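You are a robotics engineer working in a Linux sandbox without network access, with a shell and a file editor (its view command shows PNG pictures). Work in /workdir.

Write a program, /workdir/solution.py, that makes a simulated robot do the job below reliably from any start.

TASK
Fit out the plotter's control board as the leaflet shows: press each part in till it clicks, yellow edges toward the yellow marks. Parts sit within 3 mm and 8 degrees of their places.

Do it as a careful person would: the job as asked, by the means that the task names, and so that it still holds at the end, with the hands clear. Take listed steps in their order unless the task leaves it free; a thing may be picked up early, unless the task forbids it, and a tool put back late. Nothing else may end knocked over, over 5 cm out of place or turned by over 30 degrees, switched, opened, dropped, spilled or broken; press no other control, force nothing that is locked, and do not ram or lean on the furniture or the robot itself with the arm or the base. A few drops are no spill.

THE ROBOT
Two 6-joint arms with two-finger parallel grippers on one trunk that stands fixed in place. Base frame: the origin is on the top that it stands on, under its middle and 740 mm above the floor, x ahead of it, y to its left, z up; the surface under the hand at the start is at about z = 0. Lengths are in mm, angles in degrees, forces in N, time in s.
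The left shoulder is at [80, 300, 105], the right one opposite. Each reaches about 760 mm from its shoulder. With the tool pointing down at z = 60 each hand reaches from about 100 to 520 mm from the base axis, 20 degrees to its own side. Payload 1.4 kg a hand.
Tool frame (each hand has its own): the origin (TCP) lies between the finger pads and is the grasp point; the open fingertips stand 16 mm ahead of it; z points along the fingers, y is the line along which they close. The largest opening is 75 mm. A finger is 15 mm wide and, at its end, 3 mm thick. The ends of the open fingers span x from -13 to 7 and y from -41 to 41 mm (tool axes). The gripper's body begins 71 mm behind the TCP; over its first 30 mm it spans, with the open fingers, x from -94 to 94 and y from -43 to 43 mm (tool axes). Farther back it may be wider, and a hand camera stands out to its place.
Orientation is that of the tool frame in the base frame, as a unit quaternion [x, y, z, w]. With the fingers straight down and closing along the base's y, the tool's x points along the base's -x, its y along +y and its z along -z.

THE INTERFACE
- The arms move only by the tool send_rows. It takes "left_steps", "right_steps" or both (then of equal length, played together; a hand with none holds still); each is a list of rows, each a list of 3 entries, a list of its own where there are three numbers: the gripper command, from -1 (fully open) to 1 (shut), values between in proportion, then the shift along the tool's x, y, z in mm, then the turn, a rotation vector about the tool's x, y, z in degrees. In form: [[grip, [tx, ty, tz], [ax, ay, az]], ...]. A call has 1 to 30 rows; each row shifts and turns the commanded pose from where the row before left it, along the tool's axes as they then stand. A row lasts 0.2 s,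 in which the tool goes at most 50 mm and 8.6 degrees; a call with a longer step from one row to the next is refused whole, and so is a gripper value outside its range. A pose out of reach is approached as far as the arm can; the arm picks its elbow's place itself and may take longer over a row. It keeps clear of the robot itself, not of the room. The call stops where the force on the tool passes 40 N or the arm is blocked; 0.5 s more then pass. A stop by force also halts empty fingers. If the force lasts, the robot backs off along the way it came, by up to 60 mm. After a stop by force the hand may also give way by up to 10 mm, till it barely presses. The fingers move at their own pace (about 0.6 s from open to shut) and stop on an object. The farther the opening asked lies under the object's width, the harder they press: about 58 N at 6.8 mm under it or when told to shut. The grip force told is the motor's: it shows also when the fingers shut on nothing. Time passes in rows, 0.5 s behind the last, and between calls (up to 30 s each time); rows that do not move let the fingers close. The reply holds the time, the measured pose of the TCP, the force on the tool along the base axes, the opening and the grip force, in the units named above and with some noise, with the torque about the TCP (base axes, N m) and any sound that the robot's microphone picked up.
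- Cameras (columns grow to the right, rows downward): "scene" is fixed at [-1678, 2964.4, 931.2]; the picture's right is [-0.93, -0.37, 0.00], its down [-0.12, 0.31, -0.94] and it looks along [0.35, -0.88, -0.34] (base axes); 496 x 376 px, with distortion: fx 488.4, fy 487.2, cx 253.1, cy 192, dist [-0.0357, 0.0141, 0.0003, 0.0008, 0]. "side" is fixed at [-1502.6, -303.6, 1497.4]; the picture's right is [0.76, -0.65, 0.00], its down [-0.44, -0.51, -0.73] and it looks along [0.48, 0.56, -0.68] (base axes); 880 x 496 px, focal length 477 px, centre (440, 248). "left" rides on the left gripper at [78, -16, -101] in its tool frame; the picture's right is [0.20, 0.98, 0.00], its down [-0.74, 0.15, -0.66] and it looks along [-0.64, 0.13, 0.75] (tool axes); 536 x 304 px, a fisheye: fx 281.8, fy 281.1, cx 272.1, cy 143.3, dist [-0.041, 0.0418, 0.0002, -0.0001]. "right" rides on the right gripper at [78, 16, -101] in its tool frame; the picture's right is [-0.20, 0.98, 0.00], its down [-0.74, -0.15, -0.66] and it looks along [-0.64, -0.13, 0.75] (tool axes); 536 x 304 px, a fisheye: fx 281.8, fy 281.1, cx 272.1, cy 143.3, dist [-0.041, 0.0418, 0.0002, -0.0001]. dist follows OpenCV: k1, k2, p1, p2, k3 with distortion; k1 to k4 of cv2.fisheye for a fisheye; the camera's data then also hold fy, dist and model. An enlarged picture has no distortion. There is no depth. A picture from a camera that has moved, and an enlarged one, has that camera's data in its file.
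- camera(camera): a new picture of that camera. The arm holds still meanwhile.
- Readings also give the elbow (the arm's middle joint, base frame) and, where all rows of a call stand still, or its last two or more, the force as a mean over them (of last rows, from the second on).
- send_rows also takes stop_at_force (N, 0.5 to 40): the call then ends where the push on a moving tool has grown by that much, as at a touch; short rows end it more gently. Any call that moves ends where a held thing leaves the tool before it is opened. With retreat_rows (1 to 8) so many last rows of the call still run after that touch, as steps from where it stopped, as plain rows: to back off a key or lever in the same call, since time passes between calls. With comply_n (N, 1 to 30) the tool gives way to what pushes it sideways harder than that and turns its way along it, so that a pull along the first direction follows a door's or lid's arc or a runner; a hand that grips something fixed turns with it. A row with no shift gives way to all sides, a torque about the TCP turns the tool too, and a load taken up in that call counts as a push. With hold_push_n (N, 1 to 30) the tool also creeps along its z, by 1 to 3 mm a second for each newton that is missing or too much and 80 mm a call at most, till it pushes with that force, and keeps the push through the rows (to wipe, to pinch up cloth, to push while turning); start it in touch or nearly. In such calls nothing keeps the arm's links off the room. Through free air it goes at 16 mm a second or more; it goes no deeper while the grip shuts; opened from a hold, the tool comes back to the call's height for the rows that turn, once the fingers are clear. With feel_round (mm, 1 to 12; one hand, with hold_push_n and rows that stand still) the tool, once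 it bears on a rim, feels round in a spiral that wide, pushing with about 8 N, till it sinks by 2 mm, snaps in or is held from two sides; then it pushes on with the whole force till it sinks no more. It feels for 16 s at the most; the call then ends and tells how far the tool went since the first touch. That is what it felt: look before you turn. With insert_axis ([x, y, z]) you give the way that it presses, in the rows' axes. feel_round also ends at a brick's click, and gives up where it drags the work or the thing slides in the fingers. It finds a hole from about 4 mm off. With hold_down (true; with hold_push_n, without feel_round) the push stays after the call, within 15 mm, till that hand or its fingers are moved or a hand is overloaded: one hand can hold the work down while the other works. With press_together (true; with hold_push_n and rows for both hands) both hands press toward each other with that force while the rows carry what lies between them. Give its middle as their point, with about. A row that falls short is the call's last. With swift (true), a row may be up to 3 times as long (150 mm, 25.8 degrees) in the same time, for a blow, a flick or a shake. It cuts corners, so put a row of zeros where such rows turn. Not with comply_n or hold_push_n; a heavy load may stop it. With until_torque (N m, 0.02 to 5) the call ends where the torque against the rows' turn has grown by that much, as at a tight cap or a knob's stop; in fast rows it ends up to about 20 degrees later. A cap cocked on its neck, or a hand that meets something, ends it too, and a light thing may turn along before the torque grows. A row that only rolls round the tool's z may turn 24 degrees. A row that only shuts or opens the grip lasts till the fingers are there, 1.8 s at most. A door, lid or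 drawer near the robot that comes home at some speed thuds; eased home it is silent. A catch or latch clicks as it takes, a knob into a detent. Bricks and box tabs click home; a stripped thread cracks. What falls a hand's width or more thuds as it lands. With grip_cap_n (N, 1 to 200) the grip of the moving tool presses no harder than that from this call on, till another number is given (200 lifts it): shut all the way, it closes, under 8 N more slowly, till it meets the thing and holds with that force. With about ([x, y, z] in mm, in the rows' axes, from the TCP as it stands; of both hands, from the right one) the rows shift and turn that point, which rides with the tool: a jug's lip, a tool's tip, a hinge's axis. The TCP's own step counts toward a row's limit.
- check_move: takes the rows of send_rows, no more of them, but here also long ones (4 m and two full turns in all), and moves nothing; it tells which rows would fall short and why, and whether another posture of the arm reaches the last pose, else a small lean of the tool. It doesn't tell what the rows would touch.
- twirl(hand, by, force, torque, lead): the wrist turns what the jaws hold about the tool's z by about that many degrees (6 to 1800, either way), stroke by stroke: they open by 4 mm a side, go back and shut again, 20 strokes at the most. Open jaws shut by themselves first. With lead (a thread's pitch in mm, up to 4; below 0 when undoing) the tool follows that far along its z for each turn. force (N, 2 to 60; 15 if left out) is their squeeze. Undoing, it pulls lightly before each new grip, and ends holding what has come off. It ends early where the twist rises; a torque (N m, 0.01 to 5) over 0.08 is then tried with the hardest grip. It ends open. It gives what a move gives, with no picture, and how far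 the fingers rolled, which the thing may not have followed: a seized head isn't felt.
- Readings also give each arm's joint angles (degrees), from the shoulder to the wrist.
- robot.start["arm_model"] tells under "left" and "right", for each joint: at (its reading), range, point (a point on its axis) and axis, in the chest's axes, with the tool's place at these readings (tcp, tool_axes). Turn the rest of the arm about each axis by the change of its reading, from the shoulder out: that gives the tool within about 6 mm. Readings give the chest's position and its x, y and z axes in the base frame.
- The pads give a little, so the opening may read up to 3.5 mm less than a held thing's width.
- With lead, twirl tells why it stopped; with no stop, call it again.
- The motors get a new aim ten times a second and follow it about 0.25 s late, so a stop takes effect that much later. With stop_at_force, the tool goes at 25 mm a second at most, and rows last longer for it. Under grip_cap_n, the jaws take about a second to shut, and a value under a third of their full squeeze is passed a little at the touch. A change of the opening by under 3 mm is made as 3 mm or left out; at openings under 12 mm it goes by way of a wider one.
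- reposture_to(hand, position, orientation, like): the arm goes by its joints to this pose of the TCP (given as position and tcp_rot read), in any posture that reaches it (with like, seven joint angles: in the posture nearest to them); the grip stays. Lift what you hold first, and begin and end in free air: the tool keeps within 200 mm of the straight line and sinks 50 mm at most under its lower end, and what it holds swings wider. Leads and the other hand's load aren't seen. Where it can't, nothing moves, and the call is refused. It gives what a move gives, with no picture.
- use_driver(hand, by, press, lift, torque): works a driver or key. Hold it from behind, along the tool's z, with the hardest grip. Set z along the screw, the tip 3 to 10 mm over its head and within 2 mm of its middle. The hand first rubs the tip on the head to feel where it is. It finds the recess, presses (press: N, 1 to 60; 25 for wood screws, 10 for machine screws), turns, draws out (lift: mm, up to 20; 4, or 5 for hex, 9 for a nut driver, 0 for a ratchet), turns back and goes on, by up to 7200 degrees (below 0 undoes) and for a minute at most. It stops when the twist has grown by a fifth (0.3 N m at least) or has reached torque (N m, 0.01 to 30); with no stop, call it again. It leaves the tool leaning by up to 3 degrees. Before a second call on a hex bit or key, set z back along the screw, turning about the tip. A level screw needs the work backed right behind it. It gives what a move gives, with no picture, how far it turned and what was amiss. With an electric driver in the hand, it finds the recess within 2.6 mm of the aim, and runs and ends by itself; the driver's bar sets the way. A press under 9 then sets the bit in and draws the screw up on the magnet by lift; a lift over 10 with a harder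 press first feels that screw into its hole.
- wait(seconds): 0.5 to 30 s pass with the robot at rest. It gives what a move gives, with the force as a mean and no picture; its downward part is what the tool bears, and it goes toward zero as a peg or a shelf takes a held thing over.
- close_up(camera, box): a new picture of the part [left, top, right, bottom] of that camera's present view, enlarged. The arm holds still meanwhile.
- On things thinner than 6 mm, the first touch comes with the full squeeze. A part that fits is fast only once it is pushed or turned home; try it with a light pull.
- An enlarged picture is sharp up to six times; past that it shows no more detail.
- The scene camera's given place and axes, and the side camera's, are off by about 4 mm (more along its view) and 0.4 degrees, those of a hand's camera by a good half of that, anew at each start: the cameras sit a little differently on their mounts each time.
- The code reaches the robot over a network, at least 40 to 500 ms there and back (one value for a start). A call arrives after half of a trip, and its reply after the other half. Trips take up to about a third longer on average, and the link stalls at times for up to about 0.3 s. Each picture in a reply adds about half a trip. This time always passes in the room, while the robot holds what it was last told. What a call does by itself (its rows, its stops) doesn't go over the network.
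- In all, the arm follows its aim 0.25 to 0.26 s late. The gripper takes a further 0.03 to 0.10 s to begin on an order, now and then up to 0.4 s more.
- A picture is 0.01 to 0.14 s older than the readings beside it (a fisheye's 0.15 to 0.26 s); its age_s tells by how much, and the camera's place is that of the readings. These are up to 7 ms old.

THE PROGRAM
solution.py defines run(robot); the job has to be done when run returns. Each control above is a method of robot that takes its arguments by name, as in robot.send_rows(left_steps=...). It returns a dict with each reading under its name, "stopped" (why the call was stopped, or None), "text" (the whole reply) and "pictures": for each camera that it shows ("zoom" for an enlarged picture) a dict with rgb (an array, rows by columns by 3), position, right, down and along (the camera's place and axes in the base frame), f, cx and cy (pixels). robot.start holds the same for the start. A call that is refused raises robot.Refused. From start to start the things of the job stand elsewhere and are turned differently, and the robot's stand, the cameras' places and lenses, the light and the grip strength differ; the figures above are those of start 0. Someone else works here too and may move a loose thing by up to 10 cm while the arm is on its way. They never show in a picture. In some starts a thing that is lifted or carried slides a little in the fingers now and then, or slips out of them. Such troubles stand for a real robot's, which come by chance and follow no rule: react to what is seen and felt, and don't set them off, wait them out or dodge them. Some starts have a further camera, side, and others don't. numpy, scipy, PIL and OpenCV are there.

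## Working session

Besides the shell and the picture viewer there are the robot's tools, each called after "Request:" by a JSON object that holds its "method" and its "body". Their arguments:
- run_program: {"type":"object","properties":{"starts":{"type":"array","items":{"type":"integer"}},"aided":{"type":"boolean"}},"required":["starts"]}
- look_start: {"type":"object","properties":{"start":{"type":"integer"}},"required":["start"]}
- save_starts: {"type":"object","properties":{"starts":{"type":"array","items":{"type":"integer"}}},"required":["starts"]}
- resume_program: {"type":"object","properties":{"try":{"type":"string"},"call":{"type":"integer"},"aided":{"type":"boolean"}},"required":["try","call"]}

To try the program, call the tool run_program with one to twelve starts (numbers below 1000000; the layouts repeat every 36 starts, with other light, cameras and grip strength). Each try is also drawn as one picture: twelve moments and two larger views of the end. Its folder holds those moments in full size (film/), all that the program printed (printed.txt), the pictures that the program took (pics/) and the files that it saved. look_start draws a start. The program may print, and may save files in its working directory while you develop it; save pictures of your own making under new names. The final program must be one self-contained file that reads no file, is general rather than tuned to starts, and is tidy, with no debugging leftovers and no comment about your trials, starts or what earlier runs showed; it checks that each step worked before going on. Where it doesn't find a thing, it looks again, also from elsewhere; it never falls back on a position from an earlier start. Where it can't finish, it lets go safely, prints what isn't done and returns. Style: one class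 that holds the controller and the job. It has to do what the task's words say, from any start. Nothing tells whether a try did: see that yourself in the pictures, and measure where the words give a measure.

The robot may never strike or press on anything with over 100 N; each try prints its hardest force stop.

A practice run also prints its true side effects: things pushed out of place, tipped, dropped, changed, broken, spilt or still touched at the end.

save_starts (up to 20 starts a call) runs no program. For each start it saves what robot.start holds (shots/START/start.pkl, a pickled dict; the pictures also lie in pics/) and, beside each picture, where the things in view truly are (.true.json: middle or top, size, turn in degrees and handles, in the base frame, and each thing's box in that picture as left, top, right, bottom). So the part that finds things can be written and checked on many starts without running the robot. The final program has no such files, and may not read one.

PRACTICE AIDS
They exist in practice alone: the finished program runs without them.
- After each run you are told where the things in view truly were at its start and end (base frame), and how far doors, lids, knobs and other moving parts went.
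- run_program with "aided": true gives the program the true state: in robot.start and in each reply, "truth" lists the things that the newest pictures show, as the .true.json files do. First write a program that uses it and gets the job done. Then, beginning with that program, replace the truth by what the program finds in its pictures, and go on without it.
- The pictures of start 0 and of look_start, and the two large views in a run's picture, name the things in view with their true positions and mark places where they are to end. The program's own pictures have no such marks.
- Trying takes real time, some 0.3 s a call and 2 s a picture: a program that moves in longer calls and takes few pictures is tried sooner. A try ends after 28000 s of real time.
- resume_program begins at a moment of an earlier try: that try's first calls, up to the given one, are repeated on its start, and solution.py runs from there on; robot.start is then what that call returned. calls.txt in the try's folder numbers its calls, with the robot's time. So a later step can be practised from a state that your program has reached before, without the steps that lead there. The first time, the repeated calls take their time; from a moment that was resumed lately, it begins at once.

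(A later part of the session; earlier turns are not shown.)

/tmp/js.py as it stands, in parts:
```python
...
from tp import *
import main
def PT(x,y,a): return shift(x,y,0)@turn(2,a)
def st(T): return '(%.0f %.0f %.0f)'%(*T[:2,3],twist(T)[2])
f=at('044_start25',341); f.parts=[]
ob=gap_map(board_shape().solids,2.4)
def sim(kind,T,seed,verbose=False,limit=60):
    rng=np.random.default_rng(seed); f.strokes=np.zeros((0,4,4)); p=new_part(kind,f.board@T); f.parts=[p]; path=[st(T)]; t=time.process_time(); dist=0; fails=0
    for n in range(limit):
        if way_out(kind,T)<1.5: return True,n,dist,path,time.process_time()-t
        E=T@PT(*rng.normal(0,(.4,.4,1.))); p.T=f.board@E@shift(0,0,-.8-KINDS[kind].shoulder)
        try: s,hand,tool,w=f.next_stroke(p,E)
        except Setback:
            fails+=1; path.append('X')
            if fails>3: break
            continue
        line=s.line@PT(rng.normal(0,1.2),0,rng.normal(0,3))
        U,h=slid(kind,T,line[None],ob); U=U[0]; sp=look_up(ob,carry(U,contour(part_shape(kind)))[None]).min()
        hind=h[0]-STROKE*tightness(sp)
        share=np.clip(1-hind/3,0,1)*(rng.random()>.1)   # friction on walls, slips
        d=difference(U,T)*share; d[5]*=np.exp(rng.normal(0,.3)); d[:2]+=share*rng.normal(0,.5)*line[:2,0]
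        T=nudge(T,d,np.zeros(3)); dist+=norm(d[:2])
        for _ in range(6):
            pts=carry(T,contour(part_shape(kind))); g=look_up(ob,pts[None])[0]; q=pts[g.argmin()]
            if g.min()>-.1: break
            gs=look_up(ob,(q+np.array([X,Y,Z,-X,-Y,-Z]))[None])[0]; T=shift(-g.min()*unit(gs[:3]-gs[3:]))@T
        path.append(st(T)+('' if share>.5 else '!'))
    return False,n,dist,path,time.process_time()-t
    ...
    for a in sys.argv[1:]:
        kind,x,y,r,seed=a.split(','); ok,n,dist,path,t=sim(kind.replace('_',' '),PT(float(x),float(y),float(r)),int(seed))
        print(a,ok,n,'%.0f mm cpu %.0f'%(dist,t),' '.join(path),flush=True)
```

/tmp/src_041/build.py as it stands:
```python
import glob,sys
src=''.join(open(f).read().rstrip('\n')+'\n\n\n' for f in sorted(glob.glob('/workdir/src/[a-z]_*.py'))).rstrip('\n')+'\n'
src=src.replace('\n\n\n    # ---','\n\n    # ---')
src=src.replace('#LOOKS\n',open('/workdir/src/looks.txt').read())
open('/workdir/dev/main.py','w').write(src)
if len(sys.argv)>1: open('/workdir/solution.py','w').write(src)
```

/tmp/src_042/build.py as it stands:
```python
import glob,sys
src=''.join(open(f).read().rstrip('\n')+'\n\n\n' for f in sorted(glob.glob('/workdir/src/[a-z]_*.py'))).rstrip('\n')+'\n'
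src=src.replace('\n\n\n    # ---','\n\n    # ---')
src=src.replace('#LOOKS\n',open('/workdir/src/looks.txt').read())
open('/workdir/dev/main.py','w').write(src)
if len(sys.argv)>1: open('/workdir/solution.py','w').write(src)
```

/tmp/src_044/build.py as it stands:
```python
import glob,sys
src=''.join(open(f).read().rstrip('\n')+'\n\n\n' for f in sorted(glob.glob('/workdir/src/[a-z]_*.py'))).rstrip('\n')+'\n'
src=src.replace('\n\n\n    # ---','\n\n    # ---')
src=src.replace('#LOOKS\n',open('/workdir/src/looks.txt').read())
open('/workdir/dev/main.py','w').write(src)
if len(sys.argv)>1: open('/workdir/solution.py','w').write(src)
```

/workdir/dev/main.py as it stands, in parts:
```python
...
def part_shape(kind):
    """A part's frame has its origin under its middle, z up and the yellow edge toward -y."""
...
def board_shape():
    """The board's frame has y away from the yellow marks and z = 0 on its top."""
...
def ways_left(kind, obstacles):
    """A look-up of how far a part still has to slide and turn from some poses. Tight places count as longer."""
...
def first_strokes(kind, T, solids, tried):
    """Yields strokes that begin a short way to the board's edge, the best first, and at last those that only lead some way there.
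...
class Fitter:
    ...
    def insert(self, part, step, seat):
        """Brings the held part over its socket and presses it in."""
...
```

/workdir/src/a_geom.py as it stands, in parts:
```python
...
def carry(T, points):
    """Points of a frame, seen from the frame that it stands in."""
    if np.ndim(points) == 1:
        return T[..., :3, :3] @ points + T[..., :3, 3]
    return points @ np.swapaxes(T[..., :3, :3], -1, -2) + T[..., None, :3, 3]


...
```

```bash
cd /workdir; sed -i "s/at('044_start25',341)/at('044_start25',339)/" /tmp/js.py; python3 src/build.py; (timeout 500 python3 /tmp/js.py controller,-64,24,-30,0 controller,37.6,52.4,127,0 > /tmp/o1.txt 2>&1 &); timeout 500 python3 /tmp/js.py motor_plug,3,-15,169,0 motor_plug,-62.7,-12.5,-152,0 motor_plug,-2,28,-31,0 stepper,-17,-24,160,0 2>&1 | cut -c1-900; cat /tmp/o1.txt | cut -c1-1200; grep -n "KINDS = " -A12 src/e_things.py | cut -c1-200
```

```text
motor_plug,3,-15,169,0 True 22 82 mm cpu 19 (3 -15 169) (-2 -16 174) (-2 -16 174)! (-7 -14 177) (-8 -18 -176) (-13 -20 -172) (-15 -24 -175) (-15 -24 -175)! (-14 -29 -178) (-13 -33 -169) (-15 -37 178) (-14 -42 177) (-17 -46 178) (-15 -50 177) (-15 -50 177)! (-15 -50 177)! (-14 -55 177) (-16 -60 175) (-15 -64 -177) (-15 -64 -177)! (-13 -69 -179) (-13 -74 -180) (-11 -78 -174)
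motor_plug,-62.7,-12.5,-152,0 True 17 61 mm cpu 13 (-63 -12 -152) (-67 -14 -162) (-67 -14 -162)! (-72 -15 -158) (-76 -16 -164) (-81 -16 -167) (-86 -15 -178) (-86 -15 -178)! (-89 -16 162) (-94 -17 159) (-99 -18 157) (-104 -18 154) (-108 -19 143) (-112 -17 136) (-112 -17 136)! (-112 -17 136)! (-116 -14 134) (-120 -16 132)
motor_plug,-2,28,-31,0 True 20 69 mm cpu 15 (-2 28 -31) (-1 31 -42) (-1 31 -42)! (-5 30 -51) (-6 34 -59) (-10 36 -64) (-10 41 -74) (-10 41 -74)! (-11 46 -76) (-11 51 -78) (-11 56 -86) (-11 61 -89) (-12 65 -96) (-11 70 -103) (-11 70 -103)! (-11 70 -103)! (-8 72 -110) (-6 77 -112) (-4 81 -109) (-4 81 -109)! (-4 86 -113)
stepper,-17,-24,160,0 True 17 63 mm cpu 18 (-17 -24 160) (-19 -29 165) (-19 -29 165)! (-20 -33 165) (-21 -38 164) (-21 -43 173) (-20 -48 180) (-20 -48 180)! (-19 -52 179) (-19 -57 -171) (-19 -62 -170) (-19 -66 -178) (-19 -71 -172) (-19 -76 -174) (-19 -76 -174)! (-19 -76 -174)! (-18 -81 -175) (-17 -86 -172)
6:KINDS = {  # main colour and its patch's radius, height of the shoulder on the socket, the socket's colour, size and slots
7-    'controller': ('blue', 8, 6.2, 'black', (41, 20.6), [(0, s * 7.62, 37, 1.45) for s in (1, -1)]),
8-    'display': ('grey', 9, 6.2, 'black', (23.2, 29.8), [(0, s * 12.2, 19.2, 1.45) for s in (1, -1)]),
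9-    'stepper': ('red', 5, 6.2, 'black', (18, 23.15), [(s * 6.35, 0, 1.45, 19.2) for s in (1, -1)]),
10-    'fuse': ('purple', 5, 6.4, 'black', (18.6, 5.1), [(s * 4.6, 0, 5.7, 1.3) for s in (1, -1)]),
11-    'relay': ('grey', 7, 7, 'black', (10.4, 18.1), [(0, s * 6.5, 6.5, 1.3) for s in (1, -1)]),
12-    'motor plug': ('green', 6, 8, 'green', (24.3, 11.2), [(0, 0, 20.4, 7.2)]),
13-    'power plug': ('orange', 5, 8, 'orange', (14.9, 11.2), [(0, 0, 10.8, 7.2)]),
14-    'knob': ('black', 6, 9.6, 'metal', (14, 14), [])}
15:KINDS = {kind: Record(**dict(zip(('colour', 'blob', 'shoulder', 'socket', 'size', 'slots'), row))) for kind, row in KINDS.items()}
16-UNMARKED = ('fuse', 'knob')
17-
18-# The leaflet's steps: which part goes where on the board.
19-STEPS = [('controller', -66, -42), ('display', 12, -40), ('stepper', -80, 6), ('stepper', -35, 6), ('stepper', 10, 6),
20-         ('fuse', 50, 6), ('relay', 90, 6), ('motor plug', -80, 52), ('motor plug', -35, 52), ('motor plug', 10, 52),
21-         ('power plug', 66, 52), ('knob', 80, -42)]
22-NESTS = [[('stepper', -60, 30), ('controller', 35, 30), ('fuse', -60, -30), ('stepper', -10, -30), ('stepper', 40, -30)],
23-         [('display', -52, 30), ('relay', 10, 30), ('motor plug', 60, 30), ('motor plug', -60, -30),
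24-          ('power plug', -5, -30), ('motor plug', 50, -30)]]
25-
26-
27-def pin_rows(kind):
```

```bash
sleep 45; cat /tmp/o1.txt | cut -c1-1400
```

```text
(no output)
```

```bash
sleep 60; cat /tmp/o1.txt | cut -c1-1400; ps aux | grep js.py | head -3
```

```text
agent    27673  0.0  0.0   7696  3208 ?        S    17:51   0:00 timeout 500 python3 /tmp/js.py controller,-64,24,-30,0 controller,37.6,52.4,127,0
agent    27732  0.0  0.0   4320  2644 ?        S    17:54   0:00 grep js.py
```

```bash
cd /workdir; cat > /tmp/jd.py <<'E'
import sys; sys.path.insert(0,'/workdir/dev'); sys.path.insert(0,'/tmp')
from js import *
def draw(kind,poses,fn='/tmp/a.png'):
    S=4; im=np.full((262*S,322*S,3),255,'u1')
    m=cv2.resize(ob.T.astype('f4'),(322*S,262*S),interpolation=cv2.INTER_LINEAR); im[m<0]=(90,90,90)
    px=lambda p:((p[...,:2]+(160.5,130.5))*S).astype('i4')
    cv2.polylines(im,[px(np.array([[-112.5,-75],[112.5,-75],[112.5,75],[-112.5,75]]))],True,(0,150,0),1)
    sh=part_shape(kind); lo,hi=sh.low.min(0),sh.high.max(0)
    for i,T in enumerate(poses):
        c=carry(T,np.array([[lo[0],lo[1],0],[hi[0],lo[1],0],[hi[0],hi[1],0],[lo[0],hi[1],0]]))
        cv2.polylines(im,[px(c)],True,(255,0,0) if i else (0,0,255),1)
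    cv2.imwrite(fn,im[::-1])
if __name__=='__main__':
    draw('controller',[PT(-64,24,-30),PT(-75.6,35.1,-7),PT(37.6,52.4,127)])
    sh=part_shape('controller'); print(sh.low.min(0),sh.high.max(0))
E
python3 /tmp/jd.py; cat /tmp/o1.txt | cut -c1-1400
```

```text
[-22.4  -9.6   0. ] [22.   9.2 18. ]
```

View /tmp/a.png

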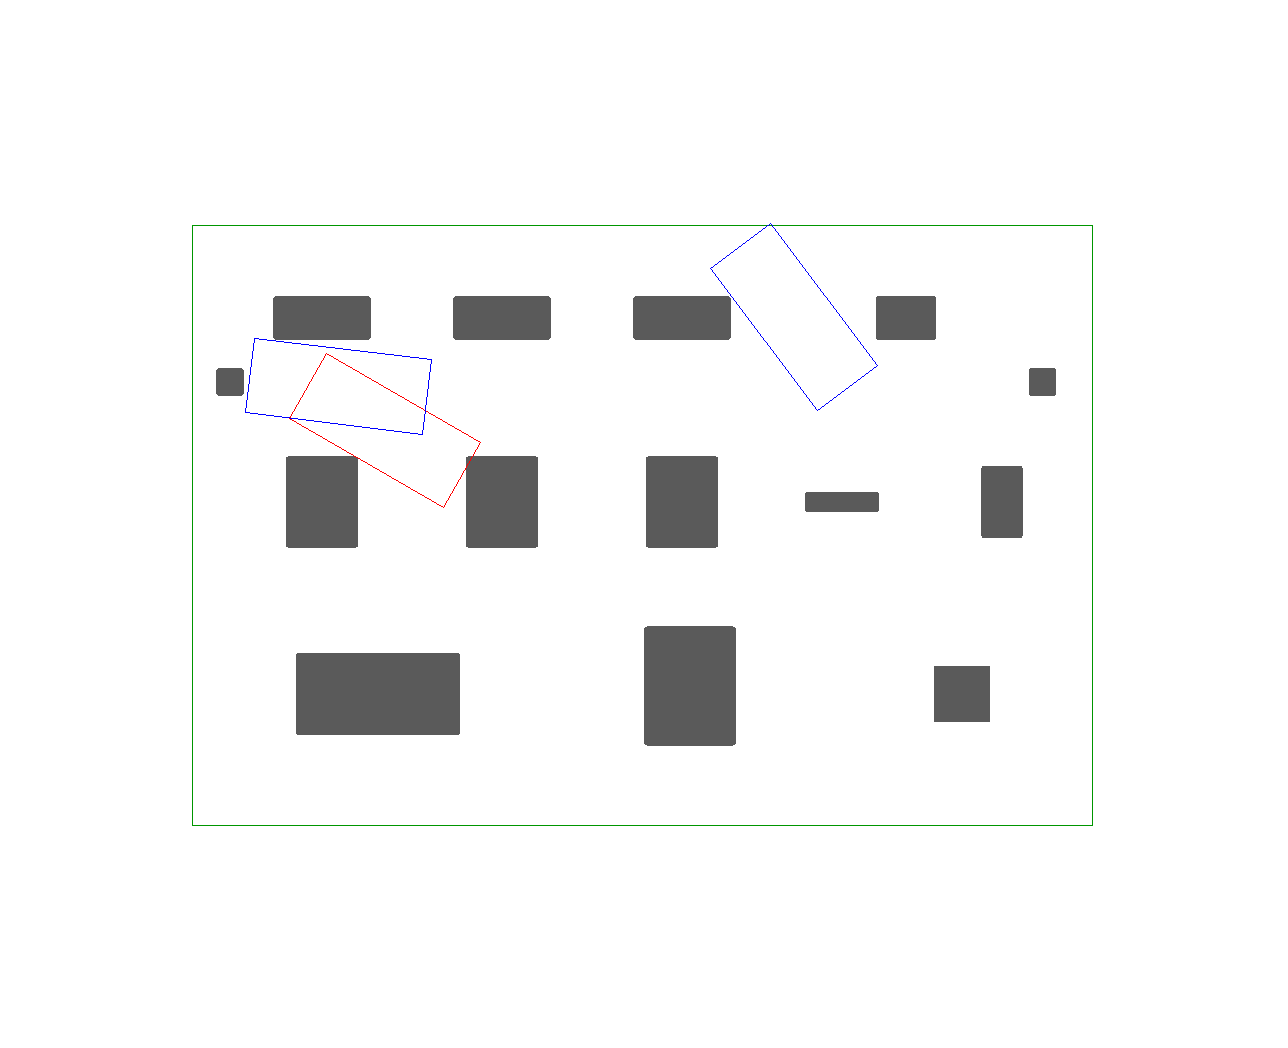

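```bash
cd /workdir; cat /tmp/o1.txt | cut -c1-1400; pkill -f js.py; cat > /tmp/j2.py <<'E'
import sys; sys.path.insert(0,'/workdir/dev'); sys.path.insert(0,'/tmp')
from jd import *
kind='controller'
rem=ways_left(kind,ob)
for P in [(-64,24,-30),(-66,25,-30),(-75.6,35.1,-7),(-60,20,-50),(-57,10,-90),(-57,50,-90),(-57,-10,-110),(-70,-18,180),(-100,-18,180),(37.6,52.4,127)]:
    print(P,rem(PT(*P)[None]))
T=PT(-66,25,-30); t=time.time()
for s in first_strokes(kind,T,board_shape().solids,np.zeros((0,4,4))):
    print(st(s.line),st(s.end),s.brace,s.back,s.risk,time.time()-t); break
E
python3 /tmp/j2.py
```

```text
(-64, 24, -30) [135.5]
(-66, 25, -30) [130.3]
(-75.6, 35.1, -7) [109.7]
(-60, 20, -50) [152.7]
(-57, 10, -90) [100.7]
(-57, 50, -90) [54.3]
(-57, -10, -110) [150.2]
(-70, -18, 180) [61.5]
(-100, -18, 180) [31.5]
(37.6, 52.4, 127) [45.4]
(-55 24 -8) (-66 28 -23) -54.78827902414032 -17.288279024140326 1.6583123951777 9.428377389907837
```

```bash
cd /workdir; sed -i "s/        path.append(st(T)+('' if share>.5 else '!'))/        path.append(st(T)+('' if share>.5 else '!'))\n        if verbose: print(n,path[-1],'line',st(s.line),'%.0f %.0f plan'%(s.brace,s.back),st(s.end),'%.0f'%(time.process_time()-t),flush=True)/; s/int(seed))$/int(seed),verbose=bool(os.environ.get('V')))/; s/^import main/import main,os/" /tmp/js.py; (V=1 timeout 240 python3 /tmp/js.py controller,37.6,52.4,127,0 stepper,-58,-2,-137,0 stepper,-56,32,-36,0 > /tmp/o1.txt 2>&1 &) ; V=1 timeout 240 python3 /tmp/js.py controller,-66,25,-30,0 | cut -c1-200; grep -E "True|False" /tmp/o1.txt | cut -c1-600
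```

```text
0 (-65 28 -19) line (-55 23 -8) -55 -17 plan (-66 28 -22) 9
1 (-65 28 -19)! line (-61 38 68) -65 -22 plan (-70 29 -15) 16
2 (-65 31 -13) line (-54 28 0) -60 -16 plan (-65 31 -12) 25
3 (-70 29 -12) line (-67 41 105) -65 -13 plan (-69 29 -11) 30
4 (-67 32 -4) line (-55 21 -30) -57 -7 plan (-68 33 -5) 39
5 (-72 32 -2) line (-66 28 105) -66 -24 plan (-72 31 -2) 44
6 (-72 32 -2)! line (-70 28 105) -70 -24 plan (-76 31 -1) 48
7 (-75 33 8) line (-63 47 60) -71 -20 plan (-75 34 3) 52
8 (-72 32 15) line (-80 17 -105) 11 -21 plan (-72 32 16) 54
9 (-74 34 16) line (-71 37 75) -74 -24 plan (-75 33 20) 55
10 (-74 34 16)! line (-75 38 105) -73 -22 plan (-76 32 19) 57
11 (-70 36 14) line (-82 42 -45) 21 -24 plan (-71 37 12) 66
12 (-68 33 7) line (-54 42 -158) 55 -8 plan (-69 32 6) 72
13 (-68 33 7)! line (-69 22 -98) 45 -22 plan (-63 32 10) 82
14 (-68 33 7)! line (-52 38 -165) 47 -8 plan (-67 30 1) 91
15 (-72 32 4) line (-64 23 112) -65 -22 plan (-72 32 3) 96
16 (-70 34 -3) line (-87 40 -30) 25 -20 plan (-71 34 -4) 106
17 (-72 30 -9) line (-66 33 158) 44 -13 plan (-71 31 -11) 111
18 (-72 30 -9)! line (-61 33 15) 27 -18 plan (-73 33 -4) 116
19 (-74 33 -4) line (-56 32 7) -64 -15 plan (-73 33 -2) 121
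20 (-77 35 -0) line (-70 36 45) 30 -23 plan (-77 36 1) 124
21 (-76 32 9) line (-92 29 -158) 40 -17 plan (-75 33 8) 127
22 (-72 32 15) line (-81 16 -105) 12 -20 plan (-73 32 13) 129
23 (-74 32 17)! line (-70 42 75) 25 -23 plan (-75 33 18) 130
24 (-75 34 21) line (-65 38 38) -30 -17 plan (-75 34 23) 132
25 (-76 33 23)! line (-76 44 98) -74 -22 plan (-79 32 24) 133
26 (-77 33 23)! line (-76 37 105) -74 -23 plan (-80 31 23) 134
27 (-77 33 23)! line (-76 28 105) -77 -23 plan (-81 31 22) 135
28 (-79 32 23)! line (-78 33 105) -77 -23 plan (-82 31 23) 137
29 (-81 31 23)! line (-79 31 120) -35 -23 plan (-84 29 24) 138
30 (-81 31 23)! line (-83 34 112) -39 -22 plan (-86 29 24) 139
31 (-81 31 23)! line (-84 42 105) -36 -22 plan (-85 29 24) 140
32 (-83 30 23)! line (-79 27 120) -38 -23 plan (-86 29 22) 142
33 (-84 29 23)! line (-83 29 120) -40 -23 plan (-88 28 24) 143
34 (-84 29 23)! line (-84 26 82) -85 -24 plan (-87 29 26) 144
35 (-86 29 23)! line (-86 34 105) -41 -23 plan (-89 28 25) 145
36 (-89 27 24) line (-86 28 120) -44 -23 plan (-91 27 25) 147
37 (-92 26 25) line (-91 32 105) -46 -23 plan (-94 25 25) 148
38 (-95 25 26) line (-91 25 120) -49 -23 plan (-97 24 26) 149
39 (-98 23 26) line (-95 24 112) -53 -23 plan (-100 23 25) 150
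40 (-102 21 26) line (-99 23 120) -56 -23 plan (-103 21 28) 151
41 (-106 19 28) line (-102 21 120) -60 -23 plan (-106 19 28) 152
42 (-110 16 29) line (-106 19 120) -65 -22 plan (-110 16 29) 153
43 (-115 14 28) line (-110 17 120) -70 -22 plan (-114 14 29) 154
44 (-119 12 27) line (-114 14 120) -75 -22 plan (-118 11 30) 155
45 (-123 9 30) line (-121 16 112) -80 -22 plan (-124 10 29) 156
46 (-128 9 31) line (-123 9 90) -79 -24 plan (-128 9 31) 157
47 (-133 9 33) line (-127 14 90) -38 -24 plan (-132 9 33) 158
controller,-66,25,-30,0 True 48 130 mm cpu 158 (-66 25 -30) (-65 28 -19) (-65 28 -19)! (-65 31 -13) (-70 29 -12) (-67 32 -4) (-72 32 -2) (-72 32 -2)! (-75 33 8) (-72 32 15) (-74 34 16) (-74 34 16)! (-
controller,37.6,52.4,127,0 True 11 44 mm cpu 11 (38 52 127) (36 57 124) (36 57 124)! (35 62 124) (35 67 125) (34 72 125) (34 77 128) (34 77 128)! (37 81 133) (36 86 135) (38 90 138) (41 94 141)
stepper,-58,-2,-137,0 True 23 81 mm cpu 22 (-58 -2 -137) (-57 -7 -143) (-57 -7 -143)! (-59 -10 -134) (-61 -14 -127) (-64 -17 -115) (-68 -17 -99) (-68 -17 -99)! (-72 -17 -84) (-76 -16 -92) (-81 -16 -95) (-86 -16 -85) (-90 -17 -79) (-93 -20 -90) (-93 -20 -90)! (-93 -20 -90)! (-98 -22 -91) (-102 -24 -86) (-107 -25 -82) (-107 -25 -82)! (-111 -25 -90) (-116 -24 -93) (-120 -27 -91) (-125 -26 -97)
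stepper,-56,32,-36,0 True 17 60 mm cpu 16 (-56 32 -36) (-54 36 -24) (-54 36 -24)! (-59 37 -17) (-59 42 -11) (-57 47 -9) (-56 51 4) (-56 51 4)! (-57 56 -3) (-58 60 2) (-56 64 -3) (-54 68 -14) (-51 72 -12) (-50 77 -19) (-50 77 -19)! (-50 77 -19)! (-53 79 -14) (-54 84 -7)
```

```bash
cd /workdir; cat src/build.py; cat src/a_geom.py src/b_shape.py | cut -c1-170
```

```text
import glob,sys
src=''.join(open(f).read().rstrip('\n')+'\n\n\n' for f in sorted(glob.glob('/workdir/src/[a-z]_*.py'))).rstrip('\n')+'\n'
src=src.replace('\n\n\n    # ---','\n\n    # ---')
src=src.replace('#LOOKS\n',open('/workdir/src/looks.txt').read())
open('/workdir/dev/main.py','w').write(src)
if len(sys.argv)>1: open('/workdir/solution.py','w').write(src)
"""Fits the loose parts into the plotter's control board with two arms and their hand cameras.

Lengths are in mm and angles in degrees. Poses are 4 x 4 matrices.
"""
import heapq
import itertools
from collections import Counter
from contextlib import suppress
from functools import lru_cache, partial
from types import SimpleNamespace as Record

import cv2
import numpy as np
from scipy.ndimage import map_coordinates
from scipy.optimize import least_squares
from scipy.spatial import ConvexHull
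from scipy.spatial.transform import Rotation

# ---------------------------------------------------------------- poses

X, Y, Z = np.eye(3)


def norm(v):
    return np.linalg.norm(v, axis=-1)


def unit(v):
    return v / (norm(v)[..., None] + 1e-12)


def pose(rotation=np.eye(3), position=(0, 0, 0)):
    rotation, position = np.asarray(rotation, float), np.asarray(position, float)
    T = np.zeros(np.broadcast_shapes(rotation.shape[:-2], position.shape[:-1]) + (4, 4))
    T[..., :3, :3], T[..., :3, 3], T[..., 3, 3] = rotation, position, 1
    return T


def shift(*position):
    return pose(position=position[0] if len(position) == 1 else position)


def turn(axis, angle):
    """Rotation about coordinate axis 0, 1 or 2."""
    a = np.radians(angle)
    i, j = (axis + 1) % 3, (axis + 2) % 3
    T = np.zeros(np.shape(a) + (4, 4))
    T[..., axis, axis] = T[..., 3, 3] = 1
    T[..., i, i] = T[..., j, j] = np.cos(a)
    T[..., j, i], T[..., i, j] = np.sin(a), -np.sin(a)
    return T


def spin(vector):
    return pose(Rotation.from_rotvec(vector, degrees=True).as_matrix())


def twist(T):
    return Rotation.from_matrix(T[..., :3, :3]).as_rotvec(degrees=True)


def inv(T):
    R = np.swapaxes(T[..., :3, :3], -1, -2)
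    return pose(R, -(R @ T[..., :3, 3:])[..., 0])


def carry(T, points):
    """Points of a frame, seen from the frame that it stands in."""
    if np.ndim(points) == 1:
        return T[..., :3, :3] @ points + T[..., :3, 3]
    return points @ np.swapaxes(T[..., :3, :3], -1, -2) + T[..., None, :3, 3]


def nudge(T, step, about):
    """T shifted by step[:3] and turned by step[3:] about one of its own points."""
    centre = carry(T, about)
    return shift(centre + step[:3]) @ spin(step[3:]) @ shift(-centre) @ T


def difference(T, U, about=np.zeros(3)):
    """The step that nudges U to T."""
    return np.concatenate([carry(T, about) - carry(U, about), twist(T @ inv(U))], -1)


def facing(direction):
    """A rotation whose z axis lies along direction."""
    z = unit(np.asarray(direction, float))
    x = unit(np.cross(Y if abs(z[1]) < .99 else X, z))
    return pose(np.array([x, np.cross(z, x), z]).T)


def directions(count):
    k = np.arange(count) + .5
    z, a = 1 - 2 * k / count, k * np.pi * (3 - 5 ** .5)
    return np.c_[np.sqrt(1 - z * z) * np.cos(a), np.sqrt(1 - z * z) * np.sin(a), z]


def grid(*axes):
    return np.stack(np.meshgrid(*axes, indexing='ij'), -1).reshape(-1, len(axes))


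# ---------------------------------------------------------------- convex solids

FACES = 12


def solid(corners):
    """The outward planes of the convex hull of some corners."""
    planes = np.unique(ConvexHull(corners).equations.round(5), axis=0)
    return np.resize(planes, (FACES, 4))


def cuboid(low, high):
    return np.resize(np.r_[np.c_[np.eye(3), -np.array(high)], np.c_[-np.eye(3), low]], (FACES, 4))


def placed(T, solids):
    return solids @ inv(T)


def gap(points, solids):
    """Distance of each point from the nearest solid; never too large, and negative inside."""
    flat = np.reshape(points, (-1, 3)).astype('f4')
    nearest = np.full(len(flat), 999, 'f4')
    for planes in np.asarray(solids, 'f4'):
        np.minimum(nearest, (planes[:, :3] @ flat.T + planes[:, 3:]).max(0), out=nearest)
    return nearest.reshape(np.shape(points)[:-1])


def hidden(eye, points, solids, margin=0.):
    """Which points have a solid between them and the eye."""
    behind = np.zeros(len(points), bool)
    for planes in solids:
        start, rate = planes[:, :3] @ eye + planes[:, 3] - margin, planes[:, :3] @ (points - eye).T + 1e-9
        t = -start[:, None] / rate
        enter, leave = np.where(rate < 0, t, 0).max(0), np.where(rate > 0, t, 1).min(0)
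        behind |= np.maximum(enter, 0) < np.minimum(leave, 1)
    return behind


# ---------------------------------------------------------------- the robot

SIDE = {'left': 1, 'right': -1}
OTHER = {'left': 'right', 'right': 'left'}
LOW = np.array([-148., -88, 26, -88, 2, -118])
HIGH = np.array([173., 118, 175, 88, 178, 118])
STIFFNESS = np.array([24.4, 24.4, 24.4, 3.05, 3.05, 3.05])
FLANGE = pose([[0, 0, 1], [0, 1, 0], [-1, 0, 0]], (166.3, 0, -44))
OPEN = 75.
TIP = 15.6


def arm_model(hand, errors=np.zeros(14)):
    """An arm with given errors: its joints' offsets, the give of three joints under load, and its base's shift and tilt."""
    return Record(hand=hand, side=SIDE[hand], errors=errors,
                  base=shift(errors[9:12] + (60, 300 * SIDE[hand], 105)) @ spin([*errors[12:], 0]))


def misreading(arm, joints):
    """How far the joints truly stand from their readings."""
    lean, fore, pitch = np.moveaxis(np.radians(np.cumsum(joints[..., 1:4], -1) - (0, 107, 90)), -1, 0)
    loads = np.cumsum([1.3 * np.cos(pitch), 4.3 * np.cos(fore), 7.1 * np.sin(lean)], 0)[::-1]
    return arm.errors[:6] + np.moveaxis(loads, 0, -1) * arm.errors[6:9] @ np.eye(6)[1:4]


def links(arm, joints):
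    """Frames of the upper arm, forearm, wrist and tool."""
    s, q = arm.side, np.moveaxis(joints + misreading(arm, joints), -1, 0)
    upper = arm.base @ turn(2, -s * q[0]) @ shift(20, 0, 0) @ turn(1, q[1])
    fore = upper @ shift(0, 0, 264) @ turn(1, q[2] - 90)
    wrist = fore @ shift(245, 0, 60) @ turn(1, q[3])
    tool = wrist @ shift(74, 0, 0) @ turn(2, s * (q[4] - 90)) @ turn(0, -s * q[5]) @ FLANGE
    return upper, fore, wrist, tool


def forward(arm, joints):
    return links(arm, joints)[3]


def backward(arm, T):
    """Joint readings for tool poses; NaN where the arm is too short."""
    s, flange = arm.side, inv(arm.base) @ T @ inv(FLANGE)
    x, y, z = np.moveaxis(flange[..., :3, 3], -1, 0)
    heading = np.degrees(np.arctan2(y, x))
    M = turn(2, -heading) @ flange
    yaw = np.degrees(np.arcsin(np.clip(M[..., 1, 0], -1, 1)))
    pitch = np.arctan2(-M[..., 2, 0], M[..., 0, 0])
    pitch += 2 * np.pi * (pitch < -1.75)
    roll = np.degrees(np.arctan2(-M[..., 1, 2], M[..., 1, 1]))
    r, z = np.hypot(x, y) - 20 - 74 * np.cos(pitch), z + 74 * np.sin(pitch)
    cosine = (264 ** 2 + r * r + z * z - 245 ** 2 - 60 ** 2) / (2 * 264 * np.hypot(r, z))
    lean = np.arctan2(r, z) - np.arccos(np.where(np.abs(cosine) > 1, np.nan, cosine))
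    fore = np.arctan2(264 * np.cos(lean) - z, r - 264 * np.sin(lean)) + np.arctan2(60, 245)
    lean, fore, pitch = np.degrees([lean, fore, pitch])
    true = np.stack([-s * heading, lean, fore - lean + 90, pitch - fore, 90 + s * yaw, -s * roll], -1)
    return true - misreading(arm, true - misreading(arm, true - arm.errors[:6]))


def slack(arm, joints):
    """How far the joints are from their limits; negative out of reach."""
    error = misreading(arm, joints)
    return np.nan_to_num(np.minimum(joints + np.minimum(error, 0) - LOW, HIGH - joints - np.maximum(error, 0)).min(-1), nan=-99)


def jacobian(arm, joints):
    """For each joint, how the fingertips shift with one degree of it."""
    tips = carry(forward(arm, joints[..., None, :] + .01 * np.eye(7, 6)), 10 * Z)
    return (tips[..., :6, :] - tips[..., 6:, :]) / .01


def strength(arm, joints, direction=Z):
    """How hard the fingertips can push along a line before the soft joints give too far."""
    rates = jacobian(arm, joints)
    give = rates @ direction / STIFFNESS
    return np.minimum(np.minimum(13.5 / np.abs(give).max(-1), 120 / norm((give[..., None] * rates).sum(-2))), 35)


def paced(arm, start, goal, speed):
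    """Rows along a straight line of joint angles, none longer than speed."""
    tools = forward(arm, np.linspace(start, goal, 21))
    steps = inv(tools[:-1]) @ tools[1:]
    count = int(20 * max(norm(steps[:, :3, 3]).max() / speed, norm(twist(steps)).max() / 8)) + 1
    return np.linspace(start, goal, count + 1)[1:]


FINGER = [(15.6, -5, 2.9), (-12, -27.5, 7.8), (-31, -52, 15.8), (-56, -96, 27), (-66, -96, 27)]


def finger_corners(width, sections):
    """Corners of a finger between sections given as z, rear x and thickness."""
    return np.array([(x, width / 2 + y, z) for z, rear, thick in sections for x in (6.8, rear) for y in (0, thick)])


@lru_cache(None)
def gripper_solids(hand, width):
    fingers = [solid(finger_corners(width, FINGER[k:k + 2]) * (1, s, 1)) for k in range(4) for s in (1, -1)]
    y = -18 * SIDE[hand]
    body = [cuboid((-96, -43, -92), (13, 43, -64)), cuboid((-96, -31, -170), (-13, 31, -92)),
            cuboid((-13, y - 12, -132), (80, y + 12, -110)), cuboid((72, y - 20, -138), (112, y + 20, -96))]
    return np.array(fingers + body)


@lru_cache(None)
def finger_points(width):
    """Points on both fingers, closest together at their ends."""
    z = np.r_[TIP:4:-2, 4:-16:-4, -16:-67:-10]
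    rear, thick = (np.interp(-z, [-f[0] for f in FINGER], [f[k] for f in FINGER]) for k in (1, 2))
    points = np.array([(x, width / 2 + y, z[i]) for i in range(len(z))
                       for x in np.linspace(6.8, rear[i], 6) for y in (0, thick[i])])
    return np.r_[points, points * (1, -1, 1)]


@lru_cache(None)
def body_points(hand):
    y = -18 * SIDE[hand]
    return np.r_[grid(np.linspace(-96, 13, 5), (-43, 0, 43), (-64, -92)), grid((-96, -13), (-31, 31), (-115, -150)),
                 grid((20, 50), (y,), (-120,)), grid((72, 112), (y - 20, y + 20), (-96, -138))]


# The balls (middle and radius) that the robot keeps apart, for its left side: in the hand, and in the body and upper arm.
HAND_BALLS = np.array([(-5, 38, 0, 14), (-5, -38, 0, 14), (-10, 38, -54, 25), (-10, -38, -54, 25), (-43, 0, -72, 65),
                       (-82, 0, -147, 38), (85, -20, -112, 20)])
BODY_BALLS = np.array([(52, 300, 48, 53), (70, 300, 140, 43), (60, 372, 32, 46), (60, 230, 32, 49), (-16, 0, 15, 70), (-20, 0, 100, 43),
                       (52, -300, 48, 53), (70, -300, 140, 43), (60, -230, 32, 49)])
ARM_BALLS = np.array([(0, 0, 5, 52), (0, 0, 75, 42), (0, 0, 140, 42), (0, 0, 210, 42)])


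def own_room(joints):
    """How far a hand is from the robot's own body, and its wrist from the shoulder's axis."""
    arm = arm_model('left')
    upper, _, wrist, tool = links(arm, joints)
    middles = carry(tool, HAND_BALLS[:, :3])[..., None, :]
    gaps = [(norm(middles - carry(T, balls[:, :3])[..., None, :, :]) - balls[:, 3] - HAND_BALLS[:, 3:]).min((-1, -2))
            for T, balls in ((np.eye(4), BODY_BALLS), (upper, ARM_BALLS))]
    return np.min([*gaps, norm(carry(inv(arm.base) @ wrist, 74 * X)[..., :2]) - 50], 0)


def apart(hand, joints, others):
    """How far the robot takes a hand to be from the other one, in the nearest of several postures of that one."""
    own, other = (carry(forward(arm_model(side), angles), HAND_BALLS[:, :3] * (1, SIDE[side], 1))
                  for side, angles in ((hand, joints), (OTHER[hand], others)))
    return (norm(own[:, None, :, None] - other[:, None]) - HAND_BALLS[:, 3:] - HAND_BALLS[:, 3]).min((1, 2, 3))


def arm_points(arm, joints):
    """Points along the middle of the arm's links."""
    upper, fore, wrist, tool = links(arm, joints)
    along = np.linspace(0, 1, 6)[:, None]
    return np.concatenate([carry(upper, along * (0, 0, 264)), carry(fore, along * (205, 0, 0) + (40, 0, 60)),
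                           carry(wrist, along[::5] * (74, 0, 0)), carry(tool, np.array([(-44., 0, -125)]))], -2)
# ---------------------------------------------------------------- shapes made of blocks

# Looks of each material after white balance on the bench top: how common it is, the mean of
# (log brightness, red minus blue, green excess) and the six entries of the spread's Cholesky factor.
LOOKS = {
#LOOKS
}
MATERIALS = [*LOOKS, 'metal', 'pins', 'none']
M = Record(**{name: index for index, name in enumerate(MATERIALS)})


def span(middle, size):
    return middle - size / 2, middle + size / 2


def block(material, x, y, z, bevel=0., axis=-1):
    """A box, or a cylinder along the given axis; an extent is two ends or a centred size."""
    return MATERIALS.index(material), [span(0, e) if np.isscalar(e) else e for e in (x, y, z)], bevel, axis


CREASE, FLAT, CURVED = range(3)


def block_edges(low, high, bevel, axis, step):
    """Samples of a block's edges: point, tangent, the two faces' normals, rounding and sort."""
    middle, half, axes = (low + high) / 2, (high - low) / 2 - bevel, np.eye(3)
    flat = half.min() + bevel < .03

    def spaced(length):
        count = int(max(length, 0) / step + .5)
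        return (np.arange(count) + .5) / max(count, 1) * 2 - 1

    if axis >= 0:
        along, u, v, radius = axes[axis], axes[axis - 1], axes[axis - 2], half[axis - 1]
        for a in np.pi * spaced(2 * np.pi * radius):
            out = np.cos(a) * u + np.sin(a) * v
            for s in (1,) if flat else (1, -1):
                yield middle + radius * out + s * half * along, np.cross(along, out), s * along, out, bevel, int(flat)
        for a, s in itertools.product(spaced(2 * half[axis]), (1, -1)):
            yield middle + a * half * along, s * along, u, v, radius + bevel, CURVED
        return
    for k, s, t in itertools.product(range(3), (1, -1), (1, -1)):
        if not (flat and (s if half[k - 1] < half[k - 2] else t) < 0):
            u, v = s * axes[k - 1], t * axes[k - 2]
            for a in spaced(2 * half[k] - .6):
                yield middle + half * (u + v) + a * (half[k] - .3) * axes[k], axes[k], u, v, bevel, int(flat)


def make_shape(blocks, step):
    material, extent, bevel, axis = map(np.array, zip(*blocks))
    low, high = extent[..., 0].astype(float), extent[..., 1].astype(float)
    samples = [(*edge, k) for k in range(len(blocks)) if material[k] != M.pins
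               for edge in block_edges(low[k], high[k], bevel[k], axis[k], step)]
    edges = Record(**dict(zip(('point', 'tangent', 'u', 'v', 'rounding', 'sort', 'block'), map(np.array, zip(*samples)))))
    bulky = (high - low).min(1) > .5
    centre = (low.min(0) + high.max(0)) / 2
    return Record(material=np.append(material, M.none), low=low, high=high, axis=axis, edges=edges, centre=centre,
                  radius=norm(high.max(0) - centre), solids=np.array([*map(cuboid, low[bulky], high[bulky])]),
                  corners=np.concatenate([grid(*e) for e in extent[bulky]]))


def cast(shape, eye, rays, skip=None):
    """For each ray: how far along it the shape is met, which block (-1 for none) and which face."""
    rays = np.where(np.abs(rays) < 1e-6, 1e-6, rays).astype('f4')
    low, high = (shape.low - eye).astype('f4'), (shape.high - eye).astype('f4')
    a, b = low.T[:, None] / rays.T[..., None], high.T[:, None] / rays.T[..., None]
    enter, leave = np.minimum(a, b), np.maximum(a, b)
    for k in np.nonzero(shape.axis >= 0)[0]:
        across = [shape.axis[k] - 1, shape.axis[k] - 2]
        (x, y), (dx, dy), radius = (low + high)[k, across] / 2, rays[:, across].T, (high - low)[k, across[0]] / 2
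        square = dx * dx + dy * dy
        middle, depth = (dx * x + dy * y) / square, radius ** 2 / square - ((dx * y - dy * x) / square) ** 2
        depth = np.sign(depth) * np.sqrt(np.abs(depth))
        enter[across, :, k], leave[across, :, k] = middle - depth, middle + depth
    near, each = enter.max(0), np.arange(len(rays))
    near[(near > leave.min(0)) | (near < 0)] = np.inf
    if skip is not None:
        near[each, skip] = np.inf
    first = near.argmin(1)
    return near[each, first], np.where(np.isfinite(near[each, first]), first, -1), enter[:, each, first].argmax(0)


def outline(shape, eye, wanted=None):
    """The edge samples that show from an eye in the shape's frame, with the materials on both sides."""
    e = shape.edges
    toward = unit(eye - e.point)
    a, b = (e.u * toward).sum(1) > 0, (e.v * toward).sum(1) > 0
    out = np.cross(e.tangent, toward)
    shows = (a | b | (e.sort != CREASE)) & (norm(out) > .15)
    out = unit(out) * np.where(e.sort == CURVED, 1, np.sign((out * (e.u + e.v)).sum(1)))[:, None]
    point = e.point + e.rounding[:, None] * np.where((a & b & (e.sort == CREASE))[:, None], (e.u + e.v) * .5 ** .5, out)
    i = np.nonzero(shows if wanted is None else shows & wanted(point))[0]
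    i = i[cast(shape, eye, point[i] - eye, e.block[i])[0] > 1 - .25 / norm(point[i] - eye)]
    beyond = .35 + .42 * (e.rounding * (e.sort != CURVED))[i, None]
    _, inner, inner_face = cast(shape, eye, point[i] - eye - .35 * out[i])
    _, outer, outer_face = cast(shape, eye, point[i] - eye + beyond * out[i])
    inner, outer = shape.material[inner], shape.material[outer]
    keep = ((inner != outer) | (inner_face != outer_face)) & (inner != M.pins) & (outer != M.pins)
    i = i[keep]
    return Record(index=i, point=point[i], tangent=e.tangent[i], out=out[i], inner=inner[keep], outer=outer[keep])
```

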